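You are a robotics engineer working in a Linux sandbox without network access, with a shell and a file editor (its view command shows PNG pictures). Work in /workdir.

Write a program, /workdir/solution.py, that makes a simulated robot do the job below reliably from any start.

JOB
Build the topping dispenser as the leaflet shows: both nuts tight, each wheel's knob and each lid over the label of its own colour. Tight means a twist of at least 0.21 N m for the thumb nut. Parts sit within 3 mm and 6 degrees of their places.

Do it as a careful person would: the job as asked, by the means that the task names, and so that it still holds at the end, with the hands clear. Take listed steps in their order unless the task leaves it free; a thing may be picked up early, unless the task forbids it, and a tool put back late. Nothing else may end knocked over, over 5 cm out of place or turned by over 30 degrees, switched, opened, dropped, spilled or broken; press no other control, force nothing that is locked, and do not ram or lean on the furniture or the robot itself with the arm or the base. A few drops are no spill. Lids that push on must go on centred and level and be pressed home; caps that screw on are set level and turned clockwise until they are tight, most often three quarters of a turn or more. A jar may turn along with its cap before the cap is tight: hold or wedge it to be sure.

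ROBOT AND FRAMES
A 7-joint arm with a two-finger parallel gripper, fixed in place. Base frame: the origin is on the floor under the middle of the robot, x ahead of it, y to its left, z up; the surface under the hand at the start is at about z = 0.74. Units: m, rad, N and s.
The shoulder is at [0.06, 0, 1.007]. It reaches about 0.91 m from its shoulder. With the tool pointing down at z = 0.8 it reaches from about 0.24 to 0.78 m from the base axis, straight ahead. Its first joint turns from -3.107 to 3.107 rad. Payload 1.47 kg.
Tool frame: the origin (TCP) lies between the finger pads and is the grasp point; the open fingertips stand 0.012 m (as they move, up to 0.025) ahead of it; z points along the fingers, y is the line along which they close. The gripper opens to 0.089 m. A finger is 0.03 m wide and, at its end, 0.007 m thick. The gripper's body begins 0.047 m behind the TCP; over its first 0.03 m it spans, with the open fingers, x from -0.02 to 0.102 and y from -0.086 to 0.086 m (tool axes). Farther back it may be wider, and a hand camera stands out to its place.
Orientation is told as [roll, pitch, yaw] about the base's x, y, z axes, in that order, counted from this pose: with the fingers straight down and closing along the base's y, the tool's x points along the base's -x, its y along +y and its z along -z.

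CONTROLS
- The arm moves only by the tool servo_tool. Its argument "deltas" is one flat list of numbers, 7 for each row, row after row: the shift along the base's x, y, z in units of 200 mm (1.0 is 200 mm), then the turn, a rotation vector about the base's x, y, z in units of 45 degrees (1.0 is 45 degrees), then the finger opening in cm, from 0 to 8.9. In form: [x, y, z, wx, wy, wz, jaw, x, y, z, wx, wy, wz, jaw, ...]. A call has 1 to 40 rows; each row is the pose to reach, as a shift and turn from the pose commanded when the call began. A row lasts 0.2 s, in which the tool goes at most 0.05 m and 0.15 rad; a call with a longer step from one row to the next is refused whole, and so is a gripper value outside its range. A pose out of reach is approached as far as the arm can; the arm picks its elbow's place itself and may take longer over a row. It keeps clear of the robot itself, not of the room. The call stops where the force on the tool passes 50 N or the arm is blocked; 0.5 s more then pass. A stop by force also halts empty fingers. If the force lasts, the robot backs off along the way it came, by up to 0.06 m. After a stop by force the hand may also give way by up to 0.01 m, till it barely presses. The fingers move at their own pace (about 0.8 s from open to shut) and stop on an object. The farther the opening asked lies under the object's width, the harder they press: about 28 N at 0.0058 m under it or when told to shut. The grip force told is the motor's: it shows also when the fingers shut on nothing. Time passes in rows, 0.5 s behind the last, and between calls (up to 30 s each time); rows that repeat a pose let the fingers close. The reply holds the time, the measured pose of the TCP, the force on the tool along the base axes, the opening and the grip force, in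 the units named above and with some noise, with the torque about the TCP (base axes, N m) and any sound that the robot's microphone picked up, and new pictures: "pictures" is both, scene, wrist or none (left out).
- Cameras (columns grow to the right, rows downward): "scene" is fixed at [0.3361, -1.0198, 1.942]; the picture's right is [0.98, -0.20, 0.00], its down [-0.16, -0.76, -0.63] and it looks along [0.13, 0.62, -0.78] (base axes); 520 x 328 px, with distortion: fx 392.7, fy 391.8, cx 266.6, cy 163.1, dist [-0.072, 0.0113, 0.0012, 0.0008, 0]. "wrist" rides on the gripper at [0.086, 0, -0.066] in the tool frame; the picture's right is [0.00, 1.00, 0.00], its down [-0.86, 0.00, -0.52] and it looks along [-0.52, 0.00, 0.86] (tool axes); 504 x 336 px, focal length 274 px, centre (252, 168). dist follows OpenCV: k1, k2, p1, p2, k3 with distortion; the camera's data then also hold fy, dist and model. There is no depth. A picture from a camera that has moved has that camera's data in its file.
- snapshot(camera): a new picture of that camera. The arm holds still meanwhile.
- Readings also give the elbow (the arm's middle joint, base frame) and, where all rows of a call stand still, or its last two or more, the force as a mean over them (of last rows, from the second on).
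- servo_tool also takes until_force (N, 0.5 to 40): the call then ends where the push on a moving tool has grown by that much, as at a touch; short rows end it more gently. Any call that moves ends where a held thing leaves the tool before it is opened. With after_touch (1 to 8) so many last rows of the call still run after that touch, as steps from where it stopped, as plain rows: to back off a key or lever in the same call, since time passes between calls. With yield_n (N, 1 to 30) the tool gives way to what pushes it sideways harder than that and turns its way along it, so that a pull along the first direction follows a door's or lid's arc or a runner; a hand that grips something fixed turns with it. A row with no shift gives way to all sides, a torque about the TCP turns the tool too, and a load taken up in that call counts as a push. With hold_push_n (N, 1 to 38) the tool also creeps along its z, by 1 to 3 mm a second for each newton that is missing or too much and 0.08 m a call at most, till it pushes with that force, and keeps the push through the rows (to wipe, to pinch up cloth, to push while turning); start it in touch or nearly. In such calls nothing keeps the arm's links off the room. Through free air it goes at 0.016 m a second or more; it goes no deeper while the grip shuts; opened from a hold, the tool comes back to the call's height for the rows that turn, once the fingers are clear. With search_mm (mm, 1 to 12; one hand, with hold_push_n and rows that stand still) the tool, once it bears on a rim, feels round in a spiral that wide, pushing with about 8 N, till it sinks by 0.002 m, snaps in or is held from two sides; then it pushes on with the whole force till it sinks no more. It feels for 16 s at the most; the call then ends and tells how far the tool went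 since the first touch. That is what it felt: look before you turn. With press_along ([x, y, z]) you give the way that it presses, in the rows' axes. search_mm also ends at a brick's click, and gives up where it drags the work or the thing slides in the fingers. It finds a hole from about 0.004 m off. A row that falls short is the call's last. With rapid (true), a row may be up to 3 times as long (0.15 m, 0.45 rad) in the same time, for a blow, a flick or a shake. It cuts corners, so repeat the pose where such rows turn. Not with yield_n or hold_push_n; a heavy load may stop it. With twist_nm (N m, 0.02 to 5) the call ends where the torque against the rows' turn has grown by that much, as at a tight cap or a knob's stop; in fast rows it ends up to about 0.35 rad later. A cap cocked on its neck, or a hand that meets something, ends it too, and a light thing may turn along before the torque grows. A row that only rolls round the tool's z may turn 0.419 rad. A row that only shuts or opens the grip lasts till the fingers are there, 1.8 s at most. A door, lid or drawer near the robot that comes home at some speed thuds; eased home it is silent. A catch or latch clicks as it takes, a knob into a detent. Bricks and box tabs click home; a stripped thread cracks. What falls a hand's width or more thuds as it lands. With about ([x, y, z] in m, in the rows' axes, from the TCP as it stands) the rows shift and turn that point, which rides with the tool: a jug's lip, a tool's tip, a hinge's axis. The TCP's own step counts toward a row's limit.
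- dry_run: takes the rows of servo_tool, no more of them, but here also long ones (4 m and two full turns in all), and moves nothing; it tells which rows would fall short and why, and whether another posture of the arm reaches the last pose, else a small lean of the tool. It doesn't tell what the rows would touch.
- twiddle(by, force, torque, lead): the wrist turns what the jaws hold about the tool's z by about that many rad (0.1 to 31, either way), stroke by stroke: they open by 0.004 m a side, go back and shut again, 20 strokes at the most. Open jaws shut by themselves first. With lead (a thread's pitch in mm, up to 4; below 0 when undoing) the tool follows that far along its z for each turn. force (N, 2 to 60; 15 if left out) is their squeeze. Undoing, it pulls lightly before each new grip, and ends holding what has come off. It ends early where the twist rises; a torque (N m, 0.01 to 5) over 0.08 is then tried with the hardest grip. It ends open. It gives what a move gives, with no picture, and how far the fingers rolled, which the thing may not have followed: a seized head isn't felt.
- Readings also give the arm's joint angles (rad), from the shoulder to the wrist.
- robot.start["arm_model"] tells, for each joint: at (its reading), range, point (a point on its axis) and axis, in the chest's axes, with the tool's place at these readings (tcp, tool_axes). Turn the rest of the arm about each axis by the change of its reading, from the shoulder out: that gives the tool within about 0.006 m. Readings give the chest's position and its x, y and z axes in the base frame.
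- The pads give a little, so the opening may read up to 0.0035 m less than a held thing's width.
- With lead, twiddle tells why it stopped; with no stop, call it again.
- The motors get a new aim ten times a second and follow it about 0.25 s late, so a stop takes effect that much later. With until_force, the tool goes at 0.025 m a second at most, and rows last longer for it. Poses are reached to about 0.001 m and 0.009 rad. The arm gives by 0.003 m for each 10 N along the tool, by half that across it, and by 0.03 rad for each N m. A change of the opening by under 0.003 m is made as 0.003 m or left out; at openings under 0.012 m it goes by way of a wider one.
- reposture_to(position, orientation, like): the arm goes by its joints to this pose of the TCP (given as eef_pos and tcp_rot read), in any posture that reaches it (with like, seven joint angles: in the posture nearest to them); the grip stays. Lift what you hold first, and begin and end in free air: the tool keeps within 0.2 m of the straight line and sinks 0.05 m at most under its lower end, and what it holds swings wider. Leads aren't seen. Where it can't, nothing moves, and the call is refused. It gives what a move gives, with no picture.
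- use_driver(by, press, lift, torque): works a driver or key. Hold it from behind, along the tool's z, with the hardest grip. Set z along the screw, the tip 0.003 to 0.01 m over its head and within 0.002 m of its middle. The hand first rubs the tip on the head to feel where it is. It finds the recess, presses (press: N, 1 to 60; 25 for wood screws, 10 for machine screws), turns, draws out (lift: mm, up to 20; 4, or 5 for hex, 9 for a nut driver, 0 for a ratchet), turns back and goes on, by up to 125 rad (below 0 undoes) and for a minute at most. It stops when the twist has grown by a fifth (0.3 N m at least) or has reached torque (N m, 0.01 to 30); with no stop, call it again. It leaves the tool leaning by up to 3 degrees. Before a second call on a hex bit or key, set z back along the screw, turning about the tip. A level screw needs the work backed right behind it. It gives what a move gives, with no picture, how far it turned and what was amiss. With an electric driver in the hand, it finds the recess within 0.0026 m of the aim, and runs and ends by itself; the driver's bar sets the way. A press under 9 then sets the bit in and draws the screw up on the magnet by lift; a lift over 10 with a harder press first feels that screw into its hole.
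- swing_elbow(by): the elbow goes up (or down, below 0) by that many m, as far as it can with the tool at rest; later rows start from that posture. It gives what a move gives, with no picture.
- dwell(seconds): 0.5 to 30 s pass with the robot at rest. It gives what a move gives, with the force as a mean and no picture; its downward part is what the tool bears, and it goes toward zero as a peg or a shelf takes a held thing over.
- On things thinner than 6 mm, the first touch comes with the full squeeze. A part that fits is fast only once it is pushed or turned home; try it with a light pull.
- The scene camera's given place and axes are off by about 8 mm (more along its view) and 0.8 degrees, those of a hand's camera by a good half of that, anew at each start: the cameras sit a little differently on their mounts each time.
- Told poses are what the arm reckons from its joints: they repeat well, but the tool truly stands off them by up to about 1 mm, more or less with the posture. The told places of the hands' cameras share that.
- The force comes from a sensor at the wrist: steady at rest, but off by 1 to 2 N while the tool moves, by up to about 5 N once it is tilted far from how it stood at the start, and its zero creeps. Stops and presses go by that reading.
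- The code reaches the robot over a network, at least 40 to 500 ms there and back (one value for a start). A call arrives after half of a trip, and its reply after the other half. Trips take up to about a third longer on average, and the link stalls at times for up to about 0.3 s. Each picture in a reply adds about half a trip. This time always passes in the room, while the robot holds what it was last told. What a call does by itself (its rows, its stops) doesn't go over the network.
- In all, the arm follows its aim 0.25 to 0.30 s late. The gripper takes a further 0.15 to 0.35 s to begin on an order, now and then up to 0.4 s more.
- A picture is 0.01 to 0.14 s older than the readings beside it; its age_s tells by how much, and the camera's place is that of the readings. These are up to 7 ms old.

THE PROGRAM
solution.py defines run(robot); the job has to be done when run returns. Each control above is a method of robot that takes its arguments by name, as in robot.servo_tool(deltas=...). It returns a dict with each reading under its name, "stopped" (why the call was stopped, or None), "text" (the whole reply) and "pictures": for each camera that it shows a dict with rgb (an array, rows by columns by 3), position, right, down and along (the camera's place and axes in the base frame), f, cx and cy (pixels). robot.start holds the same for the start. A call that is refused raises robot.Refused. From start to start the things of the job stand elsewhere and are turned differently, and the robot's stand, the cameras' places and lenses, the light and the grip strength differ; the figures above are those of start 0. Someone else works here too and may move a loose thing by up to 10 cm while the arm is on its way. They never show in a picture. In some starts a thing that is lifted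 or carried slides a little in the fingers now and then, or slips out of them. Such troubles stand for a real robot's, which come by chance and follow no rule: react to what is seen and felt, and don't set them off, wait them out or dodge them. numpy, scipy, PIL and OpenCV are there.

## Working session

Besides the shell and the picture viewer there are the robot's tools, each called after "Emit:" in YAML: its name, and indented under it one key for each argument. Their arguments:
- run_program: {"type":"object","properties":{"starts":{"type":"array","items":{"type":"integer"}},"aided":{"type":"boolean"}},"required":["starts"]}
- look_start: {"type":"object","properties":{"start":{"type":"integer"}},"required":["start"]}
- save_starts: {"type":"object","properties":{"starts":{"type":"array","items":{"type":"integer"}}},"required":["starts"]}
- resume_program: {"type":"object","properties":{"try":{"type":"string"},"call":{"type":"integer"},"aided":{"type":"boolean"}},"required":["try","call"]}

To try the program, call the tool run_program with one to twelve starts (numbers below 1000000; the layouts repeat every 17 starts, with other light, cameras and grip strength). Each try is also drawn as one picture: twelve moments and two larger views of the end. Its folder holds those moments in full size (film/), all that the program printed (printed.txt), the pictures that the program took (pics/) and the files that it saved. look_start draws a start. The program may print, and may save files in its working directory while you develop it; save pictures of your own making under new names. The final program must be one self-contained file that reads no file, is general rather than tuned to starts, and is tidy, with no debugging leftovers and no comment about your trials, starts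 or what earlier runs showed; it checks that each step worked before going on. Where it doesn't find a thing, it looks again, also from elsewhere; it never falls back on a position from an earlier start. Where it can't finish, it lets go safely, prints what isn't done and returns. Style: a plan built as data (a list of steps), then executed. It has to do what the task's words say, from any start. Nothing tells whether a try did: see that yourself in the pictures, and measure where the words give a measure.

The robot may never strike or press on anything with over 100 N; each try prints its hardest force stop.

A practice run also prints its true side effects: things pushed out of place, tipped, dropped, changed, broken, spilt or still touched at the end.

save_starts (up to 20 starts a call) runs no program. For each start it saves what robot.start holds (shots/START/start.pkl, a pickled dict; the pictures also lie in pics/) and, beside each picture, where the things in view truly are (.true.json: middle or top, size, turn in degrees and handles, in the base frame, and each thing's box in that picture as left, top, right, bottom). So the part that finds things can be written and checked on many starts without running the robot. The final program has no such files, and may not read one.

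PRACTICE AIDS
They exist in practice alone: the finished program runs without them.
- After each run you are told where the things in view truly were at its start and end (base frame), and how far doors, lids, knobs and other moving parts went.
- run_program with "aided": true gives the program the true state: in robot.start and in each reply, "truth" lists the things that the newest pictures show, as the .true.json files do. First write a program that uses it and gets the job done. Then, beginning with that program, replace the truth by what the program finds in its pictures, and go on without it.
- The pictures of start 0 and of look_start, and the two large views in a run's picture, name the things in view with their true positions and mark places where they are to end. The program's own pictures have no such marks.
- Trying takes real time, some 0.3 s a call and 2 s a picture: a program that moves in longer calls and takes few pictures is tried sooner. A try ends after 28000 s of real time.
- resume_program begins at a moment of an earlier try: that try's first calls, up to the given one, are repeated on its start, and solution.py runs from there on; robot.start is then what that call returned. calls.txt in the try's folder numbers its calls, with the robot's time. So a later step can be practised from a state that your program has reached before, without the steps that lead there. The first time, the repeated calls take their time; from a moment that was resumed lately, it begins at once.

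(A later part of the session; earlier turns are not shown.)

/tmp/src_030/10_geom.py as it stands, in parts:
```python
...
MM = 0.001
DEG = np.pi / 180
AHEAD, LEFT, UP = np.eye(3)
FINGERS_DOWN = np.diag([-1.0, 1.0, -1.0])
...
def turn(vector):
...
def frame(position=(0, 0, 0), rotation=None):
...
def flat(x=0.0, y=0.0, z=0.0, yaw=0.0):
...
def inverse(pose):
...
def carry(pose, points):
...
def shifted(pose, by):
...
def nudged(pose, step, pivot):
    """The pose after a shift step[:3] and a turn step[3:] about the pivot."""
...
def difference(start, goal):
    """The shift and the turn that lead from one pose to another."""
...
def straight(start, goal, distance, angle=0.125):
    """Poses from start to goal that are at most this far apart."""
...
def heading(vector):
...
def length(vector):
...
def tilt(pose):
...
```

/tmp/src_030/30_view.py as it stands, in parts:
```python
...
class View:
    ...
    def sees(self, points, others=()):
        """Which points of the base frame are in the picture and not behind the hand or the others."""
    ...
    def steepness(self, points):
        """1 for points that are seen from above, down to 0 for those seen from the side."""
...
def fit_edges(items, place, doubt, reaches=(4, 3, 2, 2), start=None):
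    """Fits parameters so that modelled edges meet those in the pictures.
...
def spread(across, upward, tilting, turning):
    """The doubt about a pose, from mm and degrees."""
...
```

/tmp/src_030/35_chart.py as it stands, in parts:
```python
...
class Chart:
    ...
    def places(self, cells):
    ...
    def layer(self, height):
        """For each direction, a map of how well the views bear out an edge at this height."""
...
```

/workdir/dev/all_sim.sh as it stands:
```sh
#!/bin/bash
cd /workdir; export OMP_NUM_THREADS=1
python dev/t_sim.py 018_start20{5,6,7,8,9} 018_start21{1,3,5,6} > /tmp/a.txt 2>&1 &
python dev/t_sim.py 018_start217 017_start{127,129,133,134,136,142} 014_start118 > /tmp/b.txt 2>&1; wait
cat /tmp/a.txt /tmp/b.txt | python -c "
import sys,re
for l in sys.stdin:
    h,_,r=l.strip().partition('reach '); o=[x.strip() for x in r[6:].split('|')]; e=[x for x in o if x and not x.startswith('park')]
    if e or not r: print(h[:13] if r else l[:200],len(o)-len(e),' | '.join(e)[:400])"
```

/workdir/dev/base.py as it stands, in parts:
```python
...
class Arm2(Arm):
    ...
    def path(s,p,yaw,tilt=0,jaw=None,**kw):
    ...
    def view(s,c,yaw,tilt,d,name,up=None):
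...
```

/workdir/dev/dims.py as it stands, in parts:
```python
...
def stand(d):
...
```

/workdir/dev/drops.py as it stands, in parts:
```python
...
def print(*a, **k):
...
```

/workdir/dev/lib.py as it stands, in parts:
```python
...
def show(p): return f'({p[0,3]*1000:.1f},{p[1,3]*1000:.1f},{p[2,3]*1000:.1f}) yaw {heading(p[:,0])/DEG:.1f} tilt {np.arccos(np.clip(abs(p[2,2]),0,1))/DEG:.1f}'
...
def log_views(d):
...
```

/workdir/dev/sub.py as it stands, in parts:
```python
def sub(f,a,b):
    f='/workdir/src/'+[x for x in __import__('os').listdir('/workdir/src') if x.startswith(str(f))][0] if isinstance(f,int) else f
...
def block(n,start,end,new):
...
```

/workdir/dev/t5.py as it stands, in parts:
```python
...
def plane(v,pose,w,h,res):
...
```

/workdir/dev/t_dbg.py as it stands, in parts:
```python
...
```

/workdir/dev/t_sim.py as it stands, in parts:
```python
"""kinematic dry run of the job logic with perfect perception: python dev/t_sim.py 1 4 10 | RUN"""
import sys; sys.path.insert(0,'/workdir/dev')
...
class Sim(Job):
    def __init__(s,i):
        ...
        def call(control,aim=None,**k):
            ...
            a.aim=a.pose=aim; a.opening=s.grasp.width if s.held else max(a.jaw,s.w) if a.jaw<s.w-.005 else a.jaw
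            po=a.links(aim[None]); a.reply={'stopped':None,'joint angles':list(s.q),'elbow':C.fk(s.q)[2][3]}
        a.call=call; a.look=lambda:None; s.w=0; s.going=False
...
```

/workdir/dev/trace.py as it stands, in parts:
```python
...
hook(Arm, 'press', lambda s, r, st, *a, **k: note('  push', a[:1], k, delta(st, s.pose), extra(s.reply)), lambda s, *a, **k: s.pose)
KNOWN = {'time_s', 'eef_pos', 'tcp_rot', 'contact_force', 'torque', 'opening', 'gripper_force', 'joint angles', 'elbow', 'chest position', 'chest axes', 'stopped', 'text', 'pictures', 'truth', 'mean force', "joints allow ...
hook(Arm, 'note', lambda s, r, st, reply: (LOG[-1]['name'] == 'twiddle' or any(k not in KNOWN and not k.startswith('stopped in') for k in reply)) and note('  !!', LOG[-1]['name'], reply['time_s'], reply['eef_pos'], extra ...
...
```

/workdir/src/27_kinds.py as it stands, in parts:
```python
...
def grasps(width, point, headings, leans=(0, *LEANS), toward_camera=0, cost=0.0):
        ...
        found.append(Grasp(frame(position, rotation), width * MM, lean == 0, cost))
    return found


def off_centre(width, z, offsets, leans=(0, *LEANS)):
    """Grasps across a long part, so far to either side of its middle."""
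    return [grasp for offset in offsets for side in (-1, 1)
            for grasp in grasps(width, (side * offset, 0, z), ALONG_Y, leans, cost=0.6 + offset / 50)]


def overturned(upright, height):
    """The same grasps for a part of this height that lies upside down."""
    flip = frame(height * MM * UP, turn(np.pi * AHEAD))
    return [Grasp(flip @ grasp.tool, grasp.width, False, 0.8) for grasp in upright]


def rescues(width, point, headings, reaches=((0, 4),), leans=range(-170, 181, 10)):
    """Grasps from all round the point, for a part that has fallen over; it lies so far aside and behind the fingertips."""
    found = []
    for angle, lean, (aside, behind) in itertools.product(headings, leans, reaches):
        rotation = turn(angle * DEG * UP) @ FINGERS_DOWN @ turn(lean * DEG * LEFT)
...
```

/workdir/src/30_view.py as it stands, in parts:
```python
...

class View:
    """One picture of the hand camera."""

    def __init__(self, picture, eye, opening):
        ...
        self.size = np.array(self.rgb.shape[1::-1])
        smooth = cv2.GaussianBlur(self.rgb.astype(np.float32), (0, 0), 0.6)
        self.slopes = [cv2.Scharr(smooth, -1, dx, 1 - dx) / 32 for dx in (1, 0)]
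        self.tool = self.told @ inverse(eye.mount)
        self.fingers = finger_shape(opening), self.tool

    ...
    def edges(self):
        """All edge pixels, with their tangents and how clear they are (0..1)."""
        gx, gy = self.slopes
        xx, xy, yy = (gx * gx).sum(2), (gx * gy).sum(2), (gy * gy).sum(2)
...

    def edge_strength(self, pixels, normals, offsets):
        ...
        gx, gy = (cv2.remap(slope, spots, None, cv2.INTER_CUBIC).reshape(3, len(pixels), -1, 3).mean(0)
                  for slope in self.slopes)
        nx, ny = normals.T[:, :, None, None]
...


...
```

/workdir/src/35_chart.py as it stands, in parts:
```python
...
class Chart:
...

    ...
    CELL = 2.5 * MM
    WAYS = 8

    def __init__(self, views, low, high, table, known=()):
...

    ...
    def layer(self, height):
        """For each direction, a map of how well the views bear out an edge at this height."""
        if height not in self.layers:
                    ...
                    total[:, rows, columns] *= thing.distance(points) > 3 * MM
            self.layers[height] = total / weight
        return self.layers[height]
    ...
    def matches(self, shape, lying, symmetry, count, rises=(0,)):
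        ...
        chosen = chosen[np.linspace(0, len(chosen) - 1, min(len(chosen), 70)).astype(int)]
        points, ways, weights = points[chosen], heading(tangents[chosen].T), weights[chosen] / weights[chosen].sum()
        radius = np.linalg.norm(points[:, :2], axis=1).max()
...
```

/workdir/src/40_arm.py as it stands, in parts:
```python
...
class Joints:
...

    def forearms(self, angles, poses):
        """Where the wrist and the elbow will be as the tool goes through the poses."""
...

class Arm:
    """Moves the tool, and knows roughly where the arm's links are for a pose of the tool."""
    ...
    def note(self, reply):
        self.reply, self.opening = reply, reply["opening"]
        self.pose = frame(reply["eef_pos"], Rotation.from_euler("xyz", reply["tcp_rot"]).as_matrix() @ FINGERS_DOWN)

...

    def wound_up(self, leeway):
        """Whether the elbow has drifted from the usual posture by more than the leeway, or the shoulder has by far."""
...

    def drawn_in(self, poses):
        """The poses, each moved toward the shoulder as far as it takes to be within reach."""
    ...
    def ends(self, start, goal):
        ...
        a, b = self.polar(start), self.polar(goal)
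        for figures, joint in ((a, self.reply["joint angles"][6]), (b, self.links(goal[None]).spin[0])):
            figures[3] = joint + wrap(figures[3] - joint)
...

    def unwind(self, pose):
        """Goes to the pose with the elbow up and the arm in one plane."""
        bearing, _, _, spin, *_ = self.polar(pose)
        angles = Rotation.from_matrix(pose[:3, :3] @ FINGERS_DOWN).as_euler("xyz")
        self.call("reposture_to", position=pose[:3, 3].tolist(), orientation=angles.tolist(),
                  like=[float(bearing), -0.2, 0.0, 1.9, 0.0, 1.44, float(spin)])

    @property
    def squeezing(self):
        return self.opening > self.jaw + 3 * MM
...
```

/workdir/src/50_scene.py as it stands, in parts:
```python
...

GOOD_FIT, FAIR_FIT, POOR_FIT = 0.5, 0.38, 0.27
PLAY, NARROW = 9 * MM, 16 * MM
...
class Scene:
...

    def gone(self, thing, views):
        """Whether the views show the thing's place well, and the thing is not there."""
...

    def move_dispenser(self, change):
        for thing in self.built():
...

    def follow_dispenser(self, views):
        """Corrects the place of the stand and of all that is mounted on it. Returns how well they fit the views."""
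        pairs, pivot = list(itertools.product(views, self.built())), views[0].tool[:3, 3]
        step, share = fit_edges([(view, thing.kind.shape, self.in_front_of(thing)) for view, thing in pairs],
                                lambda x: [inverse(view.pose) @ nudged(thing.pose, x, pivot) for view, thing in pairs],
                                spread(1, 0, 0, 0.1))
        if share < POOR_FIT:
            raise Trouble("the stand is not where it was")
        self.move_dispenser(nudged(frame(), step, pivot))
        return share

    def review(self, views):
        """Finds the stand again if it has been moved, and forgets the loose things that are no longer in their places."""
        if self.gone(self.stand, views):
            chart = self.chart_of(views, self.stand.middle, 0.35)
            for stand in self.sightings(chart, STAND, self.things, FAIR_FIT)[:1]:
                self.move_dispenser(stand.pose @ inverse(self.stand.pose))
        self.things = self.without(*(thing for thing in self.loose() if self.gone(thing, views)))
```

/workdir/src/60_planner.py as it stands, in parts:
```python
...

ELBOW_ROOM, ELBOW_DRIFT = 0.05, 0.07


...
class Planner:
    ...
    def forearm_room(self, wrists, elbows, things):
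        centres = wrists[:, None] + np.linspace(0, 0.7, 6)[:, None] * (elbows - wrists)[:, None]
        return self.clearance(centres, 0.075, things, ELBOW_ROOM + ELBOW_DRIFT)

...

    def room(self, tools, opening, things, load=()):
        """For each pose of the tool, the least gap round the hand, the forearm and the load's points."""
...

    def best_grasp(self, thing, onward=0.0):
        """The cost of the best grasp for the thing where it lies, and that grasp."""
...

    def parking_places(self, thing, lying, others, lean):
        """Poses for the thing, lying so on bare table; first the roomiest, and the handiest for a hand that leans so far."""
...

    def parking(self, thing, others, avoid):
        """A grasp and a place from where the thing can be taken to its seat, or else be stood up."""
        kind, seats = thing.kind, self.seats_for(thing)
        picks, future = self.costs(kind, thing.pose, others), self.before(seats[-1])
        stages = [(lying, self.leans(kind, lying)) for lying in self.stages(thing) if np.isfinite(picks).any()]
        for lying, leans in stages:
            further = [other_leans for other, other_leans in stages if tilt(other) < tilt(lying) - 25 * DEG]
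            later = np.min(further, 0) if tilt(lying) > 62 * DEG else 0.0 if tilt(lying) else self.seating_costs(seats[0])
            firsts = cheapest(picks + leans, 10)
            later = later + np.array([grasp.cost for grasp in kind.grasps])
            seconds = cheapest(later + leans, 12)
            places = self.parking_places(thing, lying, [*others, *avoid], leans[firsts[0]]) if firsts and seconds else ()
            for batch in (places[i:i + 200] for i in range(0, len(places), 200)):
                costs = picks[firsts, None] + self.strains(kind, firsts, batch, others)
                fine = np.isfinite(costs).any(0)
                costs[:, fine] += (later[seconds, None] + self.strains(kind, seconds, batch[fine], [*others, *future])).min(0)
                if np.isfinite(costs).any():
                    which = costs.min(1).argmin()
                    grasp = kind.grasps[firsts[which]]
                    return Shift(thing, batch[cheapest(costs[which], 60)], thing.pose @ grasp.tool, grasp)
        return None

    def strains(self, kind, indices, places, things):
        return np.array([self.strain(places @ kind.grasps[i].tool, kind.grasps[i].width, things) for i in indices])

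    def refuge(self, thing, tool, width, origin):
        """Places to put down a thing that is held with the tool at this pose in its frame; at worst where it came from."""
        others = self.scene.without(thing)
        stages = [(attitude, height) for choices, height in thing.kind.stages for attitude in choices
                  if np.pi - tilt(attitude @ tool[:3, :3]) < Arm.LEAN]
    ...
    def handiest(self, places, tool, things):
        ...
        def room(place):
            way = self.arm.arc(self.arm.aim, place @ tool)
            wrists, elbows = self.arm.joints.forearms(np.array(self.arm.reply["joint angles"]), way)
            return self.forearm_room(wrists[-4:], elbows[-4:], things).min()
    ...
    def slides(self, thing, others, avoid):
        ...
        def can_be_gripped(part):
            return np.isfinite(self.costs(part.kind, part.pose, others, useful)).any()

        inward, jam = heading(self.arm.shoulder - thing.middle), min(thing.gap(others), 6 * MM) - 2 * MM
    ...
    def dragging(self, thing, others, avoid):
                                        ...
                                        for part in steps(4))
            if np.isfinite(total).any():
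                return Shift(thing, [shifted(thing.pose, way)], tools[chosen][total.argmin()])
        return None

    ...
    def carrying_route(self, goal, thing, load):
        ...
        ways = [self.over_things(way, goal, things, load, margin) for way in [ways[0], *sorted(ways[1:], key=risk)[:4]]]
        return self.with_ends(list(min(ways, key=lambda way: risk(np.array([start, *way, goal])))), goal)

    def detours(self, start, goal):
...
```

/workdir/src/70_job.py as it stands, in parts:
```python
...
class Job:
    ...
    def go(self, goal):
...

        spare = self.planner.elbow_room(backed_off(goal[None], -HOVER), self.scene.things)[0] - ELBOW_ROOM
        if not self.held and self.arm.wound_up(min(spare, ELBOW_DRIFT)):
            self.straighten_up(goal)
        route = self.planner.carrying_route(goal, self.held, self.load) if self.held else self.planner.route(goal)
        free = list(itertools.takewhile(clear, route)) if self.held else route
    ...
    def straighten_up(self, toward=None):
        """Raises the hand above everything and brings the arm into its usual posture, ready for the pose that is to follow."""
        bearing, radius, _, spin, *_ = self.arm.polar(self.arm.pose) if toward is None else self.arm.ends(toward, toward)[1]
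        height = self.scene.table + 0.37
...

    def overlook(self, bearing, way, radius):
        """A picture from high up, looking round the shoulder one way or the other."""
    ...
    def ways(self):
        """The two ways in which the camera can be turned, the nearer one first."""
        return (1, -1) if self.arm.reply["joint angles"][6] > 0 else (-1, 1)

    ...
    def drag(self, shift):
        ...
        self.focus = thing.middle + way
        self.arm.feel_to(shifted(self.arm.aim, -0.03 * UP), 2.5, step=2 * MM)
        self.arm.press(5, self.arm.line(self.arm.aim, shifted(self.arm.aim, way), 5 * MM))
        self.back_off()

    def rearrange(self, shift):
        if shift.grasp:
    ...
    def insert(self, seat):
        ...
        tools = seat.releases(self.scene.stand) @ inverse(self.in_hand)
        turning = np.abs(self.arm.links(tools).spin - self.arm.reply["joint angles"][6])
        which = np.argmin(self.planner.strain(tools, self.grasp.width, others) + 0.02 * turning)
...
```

```bash
cd /workdir && grep -n "slopes" src/*.py | cut -c1-110; sed -n 1,22p src/10_geom.py; python - <<'EOF'
import sys; sys.path.insert(0,'dev')
from sub import *
sub(30,'''        smooth = cv2.GaussianBlur(self.rgb.astype(np.float32), (0, 0), 0.6)
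        self.slopes = [cv2.Scharr(smooth, -1, dx, 1 - dx) / 32 for dx in (1, 0)]
''','')
sub(30,'''class View:
''','''@lru_cache(maxsize=8)
def gradients(view):
    """How each colour changes to the right and downward."""
    smooth = cv2.GaussianBlur(view.rgb.astype(np.float32), (0, 0), 0.6)
    return [cv2.Scharr(smooth, -1, dx, 1 - dx, scale=1 / 32) for dx in (1, 0)]


class View:
''')
sub(30,"gx, gy = self.slopes","gx, gy = gradients(self)")
sub(30,"for slope in self.slopes)","for slope in gradients(self))")
sub(35,"    WAYS = 8\n","    WAYS, NEUTRAL = 8, 127\n")
sub(35,'"""For each direction, a map of how well the views bear out an edge at this height."""','"""For each direction, a map of how well the views bear out an edge at this height, in bytes round NEUTRAL."""')
sub(35,"self.layers[height] = total / weight","self.layers[height] = np.uint8(total * (self.NEUTRAL / weight) + (self.NEUTRAL + 0.5))")
block(35,"        points, ways, weights = points[chosen]","        return found\n",'''        points, ways, weights, found = points[chosen], heading(tangents[chosen].T), weights[chosen], []
        for rise in rises:
            best, best_yaw = self.scores(points + rise * UP, ways, weights, symmetry)
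            rows, columns = np.nonzero((best == cv2.dilate(best, np.ones((7, 7)))) & (best > 0.05))
            order = np.argsort(-best[rows, columns])[:count]
            found += [(best[y, x], flat(*self.places((x, y)), self.table + rise, best_yaw[y, x]) @ lying)
                      for y, x in zip(rows[order], columns[order])]
''')
sub(35,"        return found\n",'''        return found

    def scores(self, points, ways, weights, symmetry):
        """Maps of how well edges through the points are borne out round each cell at the best turn, and of that turn."""
        radius = np.linalg.norm(points[:, :2], axis=1).max() / self.CELL
        pad, shares = int(radius) + 2, (weights / np.cumsum(weights)).tolist()
        heights = np.round(points[:, 2] / (2 * MM) + 0.01).astype(int).tolist()
        layers = {h: np.pad(self.layer(h * 2 * MM), ((0, 0), (pad, pad), (pad, pad)), constant_values=self.NEUTRAL)
                  for h in set(heights)}
        (wide, high), (score, best, best_yaw) = self.size.tolist(), np.zeros((3, *self.size[::-1]), np.float32)
        for yaw in np.linspace(0, 2 * np.pi / symmetry, int(np.ceil(np.pi * radius / symmetry)), endpoint=False):
            cells = np.round(carry(flat(yaw=yaw), points)[:, :2] / self.CELL).astype(int) + pad
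            turned = np.round((ways + yaw) / np.pi * self.WAYS).astype(int) % self.WAYS
            for (x, y), way, h, share in zip(cells.tolist(), turned.tolist(), heights, shares):
                cv2.accumulateWeighted(layers[h][way, y:y + high, x:x + wide], score, share)
            best_yaw[score > best] = yaw
            best = np.maximum(best, score)
        return best / self.NEUTRAL - 1, best_yaw
''')
EOF
cat >> dev/t_dbg.py <<'EOF'
old=list(sc.things); t0=time.time(); sc.take_stock([v for v in V if v.n>20][-14:-2]); print(m(),time.time()-t0,[k.name for k in sc.missing()],max(min(length(t.middle-u.middle) for u in old if u.kind is t.kind) for t in sc.things if t.kind is not TRAY))
EOF
OMP_NUM_THREADS=1 python dev/t_dbg.py
```

```text
src/30_view.py:25:        self.slopes = [cv2.Scharr(smooth, -1, dx, 1 - dx) / 32 for dx in (1, 0)]
src/30_view.py:88:        gx, gy = self.slopes
src/30_view.py:101:                  for slope in self.slopes)
src/30_view.py:157:        slopes = np.array([np.concatenate([trace.moved(pose) for trace, pose in zip(traces,
src/30_view.py:161:            trust = 0.3 * weights * clear / (1 + ((offsets - slopes @ step) / width) ** 2) 
src/30_view.py:162:            normal = slopes.T @ (slopes * trust[:, None]) + np.eye(len(x))
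src/30_view.py:163:            step = np.linalg.solve(normal, slopes.T @ (trust * offsets) - x / doubt)
src/30_view.py:165:        share = np.average(clear * np.exp(-0.5 * ((offsets - slopes @ step) / 0.8) ** 2), w
"""Builds the topping dispenser as its leaflet shows.

The hand camera finds the stand and the parts: models of their edges are fitted to its pictures. For each seat a planner
chooses a grasp and a route; a part that cannot be mounted as it lies is first set down elsewhere. Each part is measured
before it is taken, again in the fingers, and once more in its seat. A step that goes wrong is tried again after a new
look round. The steps themselves are listed in PLAN, at the end of this file.
"""

import itertools
from contextlib import suppress
from dataclasses import dataclass, field
from functools import cached_property, lru_cache

import cv2
import numpy as np
from scipy import ndimage
from scipy.spatial.transform import Rotation

MM = 0.001
DEG = np.pi / 180
AHEAD, LEFT, UP = np.eye(3)
FINGERS_DOWN = np.diag([-1.0, 1.0, -1.0])
86
102 23
239 9.523148775100708 0.72 [ 396. -635.  747.] t0 | 0.68 [ 395. -638.  752.] t1 13.710949897766113
256 8.793263673782349 [] 0.0
```

```bash
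cd /workdir && cat > dev/t_reh.py <<'EOF'
import sys; sys.path.insert(0,'/workdir/dev')
from t_sim import *
E=[]
for d in sorted(glob.glob('runs/033_*')):
    L=pickle.load(open(f'{d}/log.pkl','rb')); job=Job(NS(start=L[0]['reply']),[]); arm=job.arm; a=L[0]
    for b in L[1:]:
        if b['name']=='state': scene_from_state(b,job.scene)
        if 'reply' not in b: continue
        q1=np.array(b['reply']['joint angles'])
        if b['name']=='servo_tool' and len(b['kw']['deltas'])>21 and q1[5]<.7 and job.scene.things:
            arm.note(a['reply']); T=arm.pose; R=np.reshape(b['kw']['deltas'],(-1,7)); arm.note(b['reply'])
            P=[nudged(T,np.r_[r[:3]*.2,r[3:6]*45*DEG],T[:3,3]) for r in R] if not b['reply']['stopped'] else straight(T,arm.pose,.01)
            W,El=arm.joints.forearms(np.array(a['reply']['joint angles']),P); Q=arm.joints.place(q1)[1]; po=arm.links(arm.pose[None])
            E.append((length(W[-1]-Q[5]),length(El[-1]-Q[3]),length(po.wrist[0]-Q[5])))
            real=job.planner.forearm_room(Q[[5]],Q[[3]],job.scene.things)[0]
            if real<.03 or E[-1][0]>.02: print(d[-3:],b['n'],'err',np.round(E[-1],3),'room real %.3f reh %.3f model %.3f'%(real,job.planner.forearm_room(W[-1:],El[-1:],job.scene.things)[0],job.planner.elbow_room(arm.pose[None],job.scene.things)[0]),'askew %.2f bend %.2f'%(po.askew[0],po.bend[0]))
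        a=b
print(len(E),np.percentile(E,(50,90,99),axis=0))
EOF
OMP_NUM_THREADS=1 python dev/t_reh.py
```

```text
700 85 err [0.001 0.001 0.011] room real 0.022 reh 0.021 model 0.029 askew 0.30 bend 0.57
704 95 err [0.001 0.001 0.014] room real 0.007 reh 0.008 model 0.021 askew 0.52 bend 0.39
704 129 err [0.001 0.001 0.014] room real 0.007 reh 0.007 model 0.021 askew 0.53 bend 0.41
704 163 err [0.001 0.001 0.058] room real -0.000 reh 0.001 model 0.055 askew 0.19 bend 0.30
704 197 err [0.002 0.002 0.021] room real 0.003 reh 0.001 model 0.022 askew 0.42 bend 0.41
704 198 err [0.001 0.    0.021] room real 0.004 reh 0.004 model 0.023 askew 0.42 bend 0.40
704 199 err [0.022 0.017 0.02 ] room real -0.006 reh 0.014 model 0.009 askew 0.48 bend 0.43
704 231 err [0.002 0.    0.02 ] room real 0.007 reh 0.008 model 0.025 askew 0.42 bend 0.41
704 232 err [0.    0.    0.021] room real 0.004 reh 0.004 model 0.023 askew 0.42 bend 0.40
704 233 err [0.001 0.001 0.021] room real -0.002 reh -0.001 model 0.017 askew 0.43 bend 0.41
704 265 err [0.    0.    0.058] room real 0.001 reh 0.001 model 0.056 askew 0.20 bend 0.30
704 299 err [0.001 0.001 0.019] room real 0.009 reh 0.008 model 0.026 askew 0.43 bend 0.42
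704 300 err [0.002 0.001 0.02 ] room real 0.005 reh 0.004 model 0.023 askew 0.42 bend 0.40
704 301 err [0.002 0.    0.02 ] room real -0.003 reh -0.002 model 0.015 askew 0.44 bend 0.40
704 333 err [0.001 0.001 0.02 ] room real 0.002 reh 0.002 model 0.020 askew 0.43 bend 0.41
704 334 err [0.    0.    0.019] room real 0.014 reh 0.014 model 0.031 askew 0.43 bend 0.41
704 335 err [0.032 0.024 0.018] room real -0.003 reh 0.025 model 0.010 askew 0.49 bend 0.43
704 367 err [0.001 0.001 0.019] room real 0.005 reh 0.004 model 0.022 askew 0.43 bend 0.41
704 368 err [0.001 0.001 0.022] room real 0.003 reh 0.004 model 0.023 askew 0.42 bend 0.39
704 369 err [0.023 0.018 0.019] room real -0.005 reh 0.015 model 0.008 askew 0.49 bend 0.42
704 401 err [0.001 0.    0.02 ] room real 0.003 reh 0.002 model 0.021 askew 0.42 bend 0.41
704 402 err [0.002 0.003 0.021] room real 0.003 reh 0.005 model 0.024 askew 0.43 bend 0.40
704 403 err [0.001 0.001 0.02 ] room real 0.000 reh 0.001 model 0.019 askew 0.44 bend 0.41
704 435 err [0.001 0.002 0.02 ] room real 0.004 reh 0.005 model 0.022 askew 0.43 bend 0.41
704 436 err [0.    0.001 0.021] room real 0.004 reh 0.004 model 0.024 askew 0.42 bend 0.39
704 437 err [0.001 0.    0.021] room real -0.002 reh -0.001 model 0.018 askew 0.44 bend 0.40
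711 373 err [0.001 0.002 0.006] room real 0.015 reh 0.015 model 0.008 askew 0.14 bend 0.58
253 [[0.001 0.001 0.006]
 [0.003 0.004 0.021]
 [0.018 0.016 0.064]]
```

```bash
cd /workdir && grep -c FORE /tmp/fall_after.txt; grep -h "blocked" runs/0[23]*/note.txt | grep -v forearm | sed 's/.*stopped in row [0-9]*: //' | cut -c1-80 | sort | uniq -c; python - <<'EOF'
import sys; sys.path.insert(0,'dev')
from sub import *
block(40,"    def forearms(","class Arm:",'''    def track(self, angles, poses):
        """The angles as the tool goes through the poses."""
        for pose in poses:
            for _ in range(2):
                tool, points, axes = self.place(angles)
                rates = np.hstack([np.cross(axes, tool[:3, 3] - points), axes]).T
                angles = angles + np.linalg.pinv(rates) @ np.concatenate(difference(tool, pose))
            yield angles

    def forearms(self, angles, poses):
        """Where the wrist and the elbow will be as the tool goes through the poses."""
        return np.swapaxes([self.place(each)[1][[5, 3]] for each in self.track(angles, poses)], 0, 1)


''')
block(40,"    def wound_up(","    def drawn_in",'''    def wound_up(self):
        """Whether the elbow or the shoulder has drifted far from the usual posture."""
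        return (length(self.links(self.pose[None]).elbow[0] - self.reply["elbow"]) > 0.07
                or abs(self.angles[0] - self.polar(self.pose)[0]) > 1.2)

    def usual_angles(self, pose):
        """The joint angles for an upright pose, with the elbow up and the arm in one plane."""
        bearing, _, _, spin, *_ = self.polar(pose)
        angles = np.array([bearing, -0.2, 0, 1.9, 0, 1.44, spin])
        return list(self.joints.track(angles, straight(self.joints.place(angles)[0], pose, 0.06)))[-1]

''')
sub(40,'''        self.reply, self.opening = reply, reply["opening"]
''','''        self.reply, self.opening, self.angles = reply, reply["opening"], np.array(reply["joint angles"])
''')
sub(40,'(a, self.reply["joint angles"][6])','(a, self.angles[6])')
block(40,"    def unwind(","    @property\n    def squeezing",'''    def unwind(self, pose):
        """Goes to the pose in the usual posture."""
        angles = Rotation.from_matrix(pose[:3, :3] @ FINGERS_DOWN).as_euler("xyz")
        self.call("reposture_to", position=pose[:3, 3].tolist(), orientation=angles.tolist(),
                  like=self.usual_angles(pose).tolist())

''')
sub(60,"ELBOW_ROOM, ELBOW_DRIFT = 0.05, 0.07\n","ELBOW_ROOM, LEAST_ELBOW_ROOM = 0.05, 0.017\nREADY_HEIGHT = 0.37\n")
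sub(60,"things, ELBOW_ROOM + ELBOW_DRIFT)","things, 2 * ELBOW_ROOM)")
sub(60,'''    def room(self, tools''','''    def rehearsed(self, poses, things, angles=None):
        """The least gap round the forearm as the joints follow the poses, from these angles or from where they stand."""
        return self.forearm_room(*self.arm.joints.forearms(self.arm.angles if angles is None else angles, poses), things).min()

    def ready(self, goal, swing=1.0):
        """An upright pose high above everything, swung round toward the goal, from which to go there."""
        bearing, radius, _, spin, *_ = self.arm.ends(goal, goal)[1]
        radius, spin = np.clip(radius, 0.4, 0.55), np.clip(spin, -140 * DEG, 140 * DEG)
        return self.arm.pose_at(swing * bearing, radius, self.scene.table + READY_HEIGHT, spin)

    def approachable(self, tools, things, least=LEAST_ELBOW_ROOM):
        """Whether the forearm stays clear as the hand comes down to the first pose and goes on through the others."""
        if self.elbow_room(np.array(tools), things).min() > 2 * ELBOW_ROOM:
            return True
        ready, hover = self.ready(tools[0]), backed_off(tools[0])
        corners = ready, *self.arm.drawn_in([shifted(hover, (ready[2, 3] - hover[2, 3]) * UP)]), hover, *tools
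        way = [pose for a, b in itertools.pairwise(corners) for pose in self.arm.line(a, b, 0.04)]
        return self.rehearsed(way, things, self.arm.usual_angles(ready)) > least

    def room(self, tools''')
block(60,"    def best_grasp(","    def parking_places",'''    def choices(self, thing, things, onward=0.0, least=LEAST_ELBOW_ROOM):
        """The grasps in which the thing can be taken where it lies, each behind its cost, the cheapest first."""
        costs = self.costs(thing.kind, thing.pose, things, onward)
        return ((costs[i], thing.kind.grasps[i]) for i in cheapest(costs, 40)
                if self.approachable([thing.pose @ thing.kind.grasps[i].tool], things, least))

    def best_grasp(self, thing, onward=0.0):
        return next(self.choices(thing, self.scene.without(thing), onward), (np.inf, None))

    # ---- getting at parts that cannot be taken as they lie

    def gets_cut_off(self, thing):
        """Whether the dispenser will keep the hand from the thing, or crowd the forearm, when its turn comes."""
        things = self.scene.without(*self.scene.loose()) + self.before(self.seats_for(thing)[-1])
        return not any(self.choices(thing, things, least=LEAST_ELBOW_ROOM + 8 * MM))

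''')
block(60,"    def parking(self","    def refuge(",'''    def parking(self, thing, others, avoid):
        """A grasp and a place from where the thing can be taken to its seat, or else be stood up."""
        kind, seats = thing.kind, self.seats_for(thing)
        future = [*others, *self.before(seats[-1])]
        stages = [(lying, self.leans(kind, lying)) for lying in self.stages(thing)] if any(self.choices(thing, others)) else ()
        for lying, leans in stages:
            further = [other_leans for other, other_leans in stages if tilt(other) < tilt(lying) - 25 * DEG]
            later = np.min(further, 0) if tilt(lying) > 62 * DEG else 0.0 if tilt(lying) else self.seating_costs(seats[0])
            later = later + np.array([grasp.cost for grasp in kind.grasps])
            firsts = [(cost - leans[kind.grasps.index(grasp)], grasp)
                      for cost, grasp in itertools.islice(self.choices(thing, others, leans), 10)]
            seconds = [(later[i], kind.grasps[i]) for i in cheapest(later + leans, 12)]
            if not (firsts and seconds):
                continue
            places = self.parking_places(thing, lying, [*others, *avoid], np.pi - tilt(lying @ firsts[0][1].tool))
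            for batch in (places[i:i + 200] for i in range(0, len(places), 200)):
                costs = self.strains(firsts, batch, others)
                fine = np.isfinite(costs).any(0)
                costs[:, fine] += self.strains(seconds, batch[fine], future).min(0)
                if np.isfinite(costs).any():
                    which = costs.min(1).argmin()
                    grasp = firsts[which][1]
                    return Shift(thing, batch[cheapest(costs[which], 60)], thing.pose @ grasp.tool, grasp)
        return None

    def strains(self, choices, places, things):
        return np.array([cost + self.strain(places @ grasp.tool, grasp.width, things) for cost, grasp in choices])

''')
sub(60,'''self.arm.joints.forearms(np.array(self.arm.reply["joint angles"]), way)''','''self.arm.joints.forearms(self.arm.angles, way)''')
sub(60,'''            return np.isfinite(self.costs(part.kind, part.pose, others, useful)).any()
''','''            return any(self.choices(part, others, useful))
''')
sub(60,'''            if np.isfinite(total).any():
                return Shift(thing, [shifted(thing.pose, way)], tools[chosen][total.argmin()])
''','''            for tool in tools[chosen][cheapest(total, 10)]:
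                if self.approachable([tool, shifted(tool, -0.02 * UP), shifted(tool, way - 0.02 * UP)], others):
                    return Shift(thing, [shifted(thing.pose, way)], tool)
''')
sub(60,'''        return self.with_ends(list(min(ways, key=lambda way: risk(np.array([start, *way, goal])))), goal)
''','''        routes = [self.with_ends(list(way), goal) for way in sorted(ways, key=lambda way: risk(np.array([start, *way, goal])))]
        return max(routes, key=lambda route: min(self.rehearsed(route, things), LEAST_ELBOW_ROOM))
''')
sub(70,'''        spare = self.planner.elbow_room(backed_off(goal[None], -HOVER), self.scene.things)[0] - ELBOW_ROOM
        if not self.held and self.arm.wound_up(min(spare, ELBOW_DRIFT)):
            self.straighten_up(goal)
''','''        def cramped():
            beyond = self.arm.line(goal, backed_off(goal, -HOVER), 0.04)
            return self.planner.rehearsed(self.planner.route(goal) + beyond, self.scene.things) < ELBOW_ROOM

        if not self.held and (self.arm.wound_up() or cramped()):
            self.straighten_up(goal)
''')
block(70,"        bearing, radius, _, spin, *_ = self.arm.polar(self.arm.pose) if toward","    def overlook",'''        height, toward = self.scene.table + READY_HEIGHT, self.arm.pose if toward is None else toward
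        above = shifted(self.arm.aim, (height - self.arm.pose[2, 3]) * UP)
        if self.arm.follow(self.arm.line(self.arm.aim, above, 0.04)) and self.arm.pose[2, 3] < height - 0.08:
            self.arm.call("swing_elbow", by=0.3)
            self.arm.move_to(above)
        for swing in (1, 0.6, 0):
            with suppress(Trouble):
                return self.arm.unwind(self.planner.ready(toward, swing))

''')
sub(70,'self.arm.reply["joint angles"][6] > 0','self.arm.angles[6] > 0')
sub(70,'self.arm.reply["joint angles"][6])','self.arm.angles[6])')
EOF
grep -n "seating_costs\|joint angles" src/*.py; awk 'length>130' src/*.py; sed -n 22,110p src/10_geom.py | grep -n "def straight" -A8
```

```text
2
src/40_arm.py:66:        self.reply, self.opening, self.angles = reply, reply["opening"], np.array(reply["joint angles"])
src/40_arm.py:109:        """The joint angles for an upright pose, with the elbow up and the arm in one plane."""
src/60_planner.py:147:    def seating_costs(self, seat):
src/60_planner.py:212:            later = np.min(further, 0) if tilt(lying) > 62 * DEG else 0.0 if tilt(lying) else self.seating_costs(seats[0])
src/70_job.py:303:            choices, onward = [thing for thing in self.scene.loose() if seat.takes(thing)], self.planner.seating_costs(seat)
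src/70_job.py:385:            grasp = self.planner.best_grasp(nut, self.planner.seating_costs(seat, self.scene.without(nut)))[1]
58:def straight(start, goal, distance, angle=0.125):
59-    """Poses from start to goal that are at most this far apart."""
60-    shift, swing = difference(start, goal)
61-    return [between(start, goal, part) for part in steps(max(length(shift) / distance, length(swing) / angle))]
62-
63-
64-def wrap(angle):
65-    return (angle + np.pi) % (2 * np.pi) - np.pi
66-
```

```bash
cd /workdir && python - <<'EOF'
import sys; sys.path.insert(0,'dev')
from sub import *
sub(70,"self.planner.seating_costs(seat, self.scene.without(nut)))[1]","self.planner.seating_costs(seat))[1] or NUT.grasps[0]")
sub('dev/t_sim.py',"po=a.links(aim[None]); a.reply=","a.angles=np.array(s.q); a.reply=")
# the stand may have been shoved
block(50,"    def follow_dispenser(","    def review(",'''    def follow_dispenser(self, views):
        """Corrects the place of the stand and of all that is mounted on it. Returns how well they fit the views."""
        def fit(doubt, reaches):
            return fit_edges([(view, thing.kind.shape, self.in_front_of(thing)) for view, thing in pairs],
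                             lambda x: [inverse(view.pose) @ nudged(thing.pose, x, pivot) for view, thing in pairs],
                             doubt, reaches)

        pairs, pivot = list(itertools.product(views, self.built())), views[0].tool[:3, 3]
        step, share = fit(spread(1, 0, 0, 0.1), (4, 3, 2, 2))
        if share < GOOD_FIT:
            shoved = fit(spread(8, 0, 0, 3), (16, 12, 8, 5, 3, 2, 2))
            if shoved[1] > share + 0.08:
                step, share = shoved
        if share >= POOR_FIT:
            self.move_dispenser(nudged(frame(), step, pivot))
        return share

''')
EOF
cat > dev/arity.py <<'EOF'
"""static check of call arity and unknown attributes"""
import ast,glob,collections,builtins
src=''.join(open(f).read() for f in sorted(glob.glob('/workdir/src/*.py'))); T=ast.parse(src); D=collections.defaultdict(list)
for n in ast.walk(T):
    if isinstance(n,ast.FunctionDef):
        a=[x.arg for x in n.args.args if x.arg!='self']; D[n.name].append((len(a)-len(n.args.defaults),99 if n.args.vararg else len(a),a,n.args.kwarg))
for n in ast.walk(T):
    if isinstance(n,ast.Call):
        name=getattr(n.func,'attr',getattr(n.func,'id',None))
        if name in D and not any(isinstance(x,ast.Starred) for x in n.args):
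            k=[x.arg for x in n.keywords if x.arg]
            if not any(lo<=len(n.args)+len([x for x in k if x in a]) and len(n.args)<=hi and (kw or all(x in a for x in k)) for lo,hi,a,kw in D[name]): print('ARITY',n.lineno,ast.unparse(n)[:90])
used={n.attr for n in ast.walk(T) if isinstance(n,ast.Attribute)}|{n.id for n in ast.walk(T) if isinstance(n,ast.Name) and isinstance(n.ctx,ast.Load)}
stored={n.attr for n in ast.walk(T) if isinstance(n,ast.Attribute) and isinstance(n.ctx,ast.Store)}|{n.id for n in ast.walk(T) if isinstance(n,ast.Name) and isinstance(n.ctx,ast.Store)}|set(D)|{n.name for n in ast.walk(T) if isinstance(n,ast.ClassDef)}
print('unused',[x for x in stored-used if not x.startswith('_')])
print('unknown',{ast.unparse(n) for n in ast.walk(T) if isinstance(n,ast.Attribute) and ast.unparse(n.value).split('.')[-1] in('self','arm','scene','planner','job','kind','thing','Arm','Job','shape','view','chart') and n.attr not in stored})
args={n.arg for n in ast.walk(T) if isinstance(n,ast.arg)}|{a.asname or a.name for n in ast.walk(T) if isinstance(n,(ast.Import,ast.ImportFrom)) for a in n.names}|{n.name for n in ast.walk(T) if isinstance(n,ast.ExceptHandler)}
print('undefined',{n.id for n in ast.walk(T) if isinstance(n,ast.Name)}-stored-args-set(dir(builtins)))
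EOF
python dev/arity.py; grep -h "  disp" runs/033_*/note.txt runs/026_*/note.txt | awk '{print $NF}' | sort -n | awk '{a[NR]=$1} END{print NR,a[1],a[3],a[int(NR*.02)],a[int(NR*.1)],a[int(NR*.5)],a[int(NR*.9)]}'; grep -n "follow_dispenser" src/70_job.py; grep "TROUBLE the stand\|SEARCH" runs/033_start704/note.txt | tail -12 | head -5
```

```text
ARITY 1248 self.chart.layers.clear()
unused ['run']
unknown set()
undefined set()
774 0.38 0.41 0.44 0.51 0.72 0.84
337:        self.scene.follow_dispenser([view])
369:        self.scene.follow_dispenser(views)
409:        self.scene.follow_dispenser(views)
[553]  SEARCH [0.425 0.078 0.756]
[582] TROUBLE the stand is not where it was
[591]  SEARCH [0.426 0.078 0.756]
[620] TROUBLE the stand is not where it was
[629]  SEARCH [0.426 0.078 0.756]
```

```bash
cd /workdir && python - <<'EOF'
import sys; sys.path.insert(0,'dev')
from sub import *
block(50,"    def follow_dispenser(","        self.things = self.without(*(thing for thing in self.loose() if self.gone",'''    def fit_dispenser(self, views):
        """How the stand and all on it have moved, with how well that fits: if they have hardly moved, and if shoved."""
        pairs = [(view, thing, self.in_front_of(thing)) for view in views for thing in self.built()]
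        pivot = views[0].tool[:3, 3]
        for doubt, reaches in ((spread(1, 0, 0, 0.1), (4, 3, 2, 2)), (spread(8, 0, 0, 3), (16, 12, 8, 5, 3, 2, 2))):
            step, share = fit_edges([(view, thing.kind.shape, others) for view, thing, others in pairs],
                                    lambda x: [inverse(view.pose) @ nudged(thing.pose, x, pivot) for view, thing, _ in pairs],
                                    doubt, reaches)
            yield nudged(frame(), step, pivot), share

    def follow_dispenser(self, views):
        """Corrects the place of the stand and of all that is mounted on it. Returns how well they fit the views."""
        stayed, shoved = self.fit_dispenser(views)
        change, share = shoved if shoved[1] > stayed[1] + CLEARLY_BETTER else stayed
        if share < POOR_FIT:
            raise Trouble("the stand is not where it was")
        self.move_dispenser(change)
        return share

    def review(self, views):
        """Finds the stand again if it has been moved, and forgets the loose things that are no longer in their places."""
        if self.gone(self.stand, views):
            chart = self.chart_of(views, self.stand.middle, 0.35)
            for stand in self.sightings(chart, STAND, self.things, FAIR_FIT)[:1]:
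                self.move_dispenser(stand.pose @ inverse(self.stand.pose))
        if self.shown(self.stand, views):
            (_, stayed), (change, shoved) = self.fit_dispenser(self.best_views(self.stand, views))
            if shoved > max(stayed + CLEARLY_BETTER, FAIR_FIT):
                self.move_dispenser(change)
''')
block(50,"    def gone(","    def move_dispenser",'''    def shown(self, thing, views):
        """Whether the views show the thing's place well."""
        others = self.in_front_of(thing)
        return sum(view.sees(thing.points, others).mean() * view.steepness(thing.middle) for view in views) > 1.2

    def gone(self, thing, views):
        return self.shown(thing, views) and self.fit(thing, views, spread(1, 1, 1, 1))[1] < FAIR_FIT

''')
sub(50,"GOOD_FIT, FAIR_FIT, POOR_FIT = 0.5, 0.38, 0.27","GOOD_FIT, FAIR_FIT, POOR_FIT, CLEARLY_BETTER = 0.5, 0.38, 0.27, 0.08")
EOF
cat > dev/t_shove.py <<'EOF'
import sys; sys.path.insert(0,'/workdir/dev')
from t_rum import *
L,eye,V=log_views('033_start704'); sc=scene_from(L,eye,560); print(show(sc.stand.pose))
for W in ([v for v in V if v.n==582],sc.best_views(sc.stand,[v for v in V if 553<v.n<575][:8])):
    print([(show(c@sc.stand.pose),round(s,2)) for c,s in sc.fit_dispenser(W)])
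rng=np.random.default_rng(0)
for d in sys.argv[1:]:
    L,eye,V=log_views(d); V={v.n:v for v in V}; out=[]; gain=[]; t0=time.time()
    for l in L:
        if l['name']=='fit' and l['tag']=='disp':
            sc=scene_from(L,eye,l['n']); sc.things=[Thing(KINDS[k],p,None,True) for k,p in l['items']]; sc.stand=sc.things[0]
            sc.things+=[Thing(KINDS[k],p) for m in L if m['name']=='fit' and m['tag']=='grip' and m['n']==l['n'] for k,p in m['items']]
            if not sc.loose(): continue
            a,b=sc.fit_dispenser([V[l['n']]]); gain.append(b[1]-a[1]); P=sc.stand.pose; p=V[l['n']].tool[:3,3]
            sc.move_dispenser(nudged(frame(),np.r_[rng.normal(0,.004,2),0,0,0,rng.normal(0,1.5*DEG)],sc.stand.middle)); e=lambda:length(carry(sc.stand.pose@inverse(P),p)-p)*1000; e0=e()
            try: sc.follow_dispenser([V[l['n']]]); out.append(f'{e0:.0f}>{e():.1f}')
            except Trouble: out.append(f'{e0:.0f}>T')
    print(d,' '.join(out),'max gain %.2f'%max(gain),round(time.time()-t0))
EOF
OMP_NUM_THREADS=1 python dev/t_shove.py 033_start70{0,2,3,7} 033_start71{0,1}
```

```text
(573.8,66.9,740.2) yaw -98.0 tilt 0.0
[('(572.8,67.0,740.2) yaw -98.0 tilt 0.0', np.float64(0.18)), ('(572.8,70.1,740.2) yaw -96.2 tilt 0.0', np.float64(0.21))]
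[('(572.8,69.5,740.2) yaw -98.0 tilt 0.0', np.float64(0.48)), ('(567.7,71.1,740.2) yaw -101.1 tilt 0.0', np.float64(0.86))]
033_start700 1>0.1 2>0.1 6>1.4 6>0.1 14>T 3>0.3 4>0.0 7>0.0 5>0.7 4>0.5 4>0.1 2>0.2 3>0.1 10>0.1 6>0.9 6>0.3 10>2.2 max gain 0.11 9
033_start702 5>5.5 5>5.0 6>0.1 10>0.1 3>0.8 7>0.0 9>0.0 8>0.1 8>0.8 8>2.9 5>0.1 7>0.0 6>5.9 7>0.1 5>0.4 3>0.1 4>0.1 max gain 0.01 9
033_start703 4>0.1 6>5.4 9>1.6 0>0.5 9>0.1 4>0.0 5>0.0 7>0.0 5>0.5 6>0.1 5>0.0 6>0.1 11>3.3 3>0.6 6>0.1 3>0.1 3>2.4 max gain 0.00 9
033_start707 2>0.1 1>0.1 10>0.1 8>0.1 6>0.5 7>0.1 4>0.0 1>0.0 9>T 5>0.0 3>0.1 7>0.1 8>8.0 4>0.1 10>9.0 3>0.0 7>0.0 max gain 0.01 9
033_start710 4>0.2 5>11.8 9>1.7 2>0.1 2>0.1 15>9.7 4>0.1 7>0.1 5>0.1 8>2.6 6>0.1 15>T 5>0.1 7>0.1 10>0.8 5>0.0 7>0.1 max gain 0.00 9
033_start711 4>5.6 11>13.3 5>0.1 3>0.1 6>0.1 13>8.7 7>0.0 4>0.0 7>0.0 1>0.0 3>0.0 2>0.0 6>0.0 5>0.1 5>0.1 6>0.5 15>T max gain 0.00 9
```

```bash
cd /workdir && python - <<'EOF'
import sys; sys.path.insert(0,'dev')
from sub import *
sub(70,'''        self.arm.feel_to(shifted(self.arm.aim, -0.03 * UP), 2.5, step=2 * MM)
''','''        self.arm.feel_to(shifted(self.arm.aim, -0.03 * UP), 2.5, step=2 * MM)
        if "blocked" in (self.arm.reply["stopped"] or ""):
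            self.planner.balked.append(shift.tool)
            raise Trouble(f"the {thing.kind.name} could not be reached: the arm was blocked")
''')
sub('dev/trace.py',"'stops so far'}","'stops so far', 'hardest press of base, trunk or arm so far'}")
EOF
python dev/arity.py
time dev/all_sim.sh; cat /tmp/a.txt /tmp/b.txt | awk '{n=gsub(/early/,""); m=gsub(/park/,""); print $1,$2,$4,n,m}' | tr '\n' ';'
```

```text
ARITY 1248 self.chart.layers.clear()
unused ['run']
unknown set()
undefined set()
018_start205  3 DRAG grate r0.80>0.70 lean20
017_start129  5 DRAG chute r0.82>0.77 lean30
017_start136  3 FORE 104 10/10 lean15 side-1 dev76>79 lid
017_start142  2 FORE 101 1/15 lean0 side-0 dev103>103 lid
018_start205 u4 31 0 3;018_start206 u3 26 0 2;018_start207 u3 28 0 3;018_start208 u6 27 1 3;018_start209 u2 24 1 2;018_start211 u6 31 1 4;018_start213 u6 31 0 4;018_start215 u6 29 0 4;018_start216 u4 27 0 4;018_start217 u6 28 0 2;017_start127 u3 24 0 1;017_start129 u3 34 2 5;017_start133 u6 31 1 4;017_start134 u5 23 0 1;017_start136 u5 30 0 3;017_start142 u8 26 0 2;014_start118 u5 24 1 2;
real	4m18.156s
user	7m43.830s
sys	0m0.406s
```

```bash
cd /workdir && grep "MOUNT grate" -A40 runs/033_start702/note.txt | cut -c1-190 | grep -v "  fit \|grip\|picked\|feel\|straighten\|RECOVER\|review" | head -22; grep -B8 -A3 "CONFIRMED crumb" runs/033_start700/note.txt | cut -c1-330
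```

```text
[64] MOUNT grate 0 t 176.2
[64]  pick grate (772.4,-285.5,740.2) yaw 173.0 tilt 0.0 cost 2.1 w 0.051000000000000004 polar [-0.409  0.695  0.769 -0.286  0.    -0.   ]
[70] TROUBLE the grate was not between the fingers
[73]  SEARCH [ 0.772 -0.286  0.749]
[91]   weigh grate 51 0.87 [1027. -306.  781.] t50 | 0.80 [1002. -277.  808.] t50
[99]   weigh grate 51 0.73 [1027. -306.  781.] t50 | 0.25 [ 908. -343.  770.] t16
[99]   FOUND grate None 0.00 [1027. -306.  781.] t50
[99] MOUNT grate 0 t 283.1
[99] TROUBLE the grate cannot be taken as it lies
[102]  SEARCH [ 1.027 -0.306  0.781]
[119]   weigh grate 51 0.72 [ 743. -362.  749.] t2 | 0.72 [ 743. -362.  749.] t2
[127]   weigh grate 58 0.75 [ 743. -363.  749.] t0 | 0.75 [ 743. -363.  749.] t0
[127]   FOUND grate None 0.00 [ 743. -363.  749.] t0
[127] MOUNT grate 0 t 370.0
[127]  pick grate (742.7,-362.9,740.2) yaw 177.7 tilt 0.0 cost 2.1 w 0.051000000000000004 polar [-0.534  0.706  0.769 -0.495 -0.     0.   ]
[137]   disp [ 0.3 -0.2  0. ] [-0.  0.  0.] 0.82
[139]   INSERTED grate -2.8
[144]   disp [-0.3 -0.  -0. ] [-0.  0.  0.] 0.79
[144]   CONFIRMED grate [ 0.2 -0.1  1.2] [0.  0.1 0.2]
[144]  PARK hopper (753.1,349.3,740.2) yaw 25.6 tilt 0.0 to (643.3,-211.0,740.2) yaw -20.0 tilt 0.0
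[144]  pick hopper (753.1,349.3,740.2) yaw 25.6 tilt 0.0 cost 0.0 w 0.065 polar [ 0.467  0.775  0.833  0.02  -0.005 -0.262]
[154]   lowered (643.2,-211.1,740.2) yaw -20.3 tilt 0.0
[51]   fit crumb tray [-0.3 -0.7 -0. ] [ 0.   0.  -0.8] 0.65 | in stand (312.4,-37.0,-0.0) yaw -178.7 tilt 0.0
[52]   feel short 0.2 [ 0.1 -0.1 -0.2] [ 0.1 -0.  -0.2] contact_force: [0.5, 0.4, -0.2]
[54]   picked 0.058 [-0.593, 0.431, 0.01, 1.937, -0.005, 0.775, 1.037]
[56]   grip crumb tray [ 0.  -0.7  0.4] [ 0.1 -0.   0. ] True
[56]   disp [-0.   0.1 -0. ] [0. 0. 0.] 0.88
[58]   feel short 4.0 [-0.7 -0.7 -4. ] [-0.3 -0.  -0.1] contact_force: [-0.9, 0.0, 1.2] | stopped in row 5: the force on the tool changed by as much as was asked; the commanded pose now lies on the row's line, as far along as the tool got
[58]   INSERTED crumb tray 0.0
[63]   disp [0.3 0.4 0. ] [-0. -0. -0.] 0.88
[63]   CONFIRMED crumb tray [-0.9 -0.2 -0.1] [   0.5   -0.7 -180. ]
[63] MOUNT grate 0 t 147.0
[63]  pick grate (607.2,-340.5,740.1) yaw 87.9 tilt 0.0 cost 0.0 w 0.051000000000000004 polar [-0.557  0.644  0.769  1.05  -0.    -0.   ]
[67]   fit grate [ 0.1 -0.7  0. ] [ 0.   0.  -0.6] 0.84 | in stand (348.1,61.3,0.0) yaw -178.6 tilt 0.0
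```

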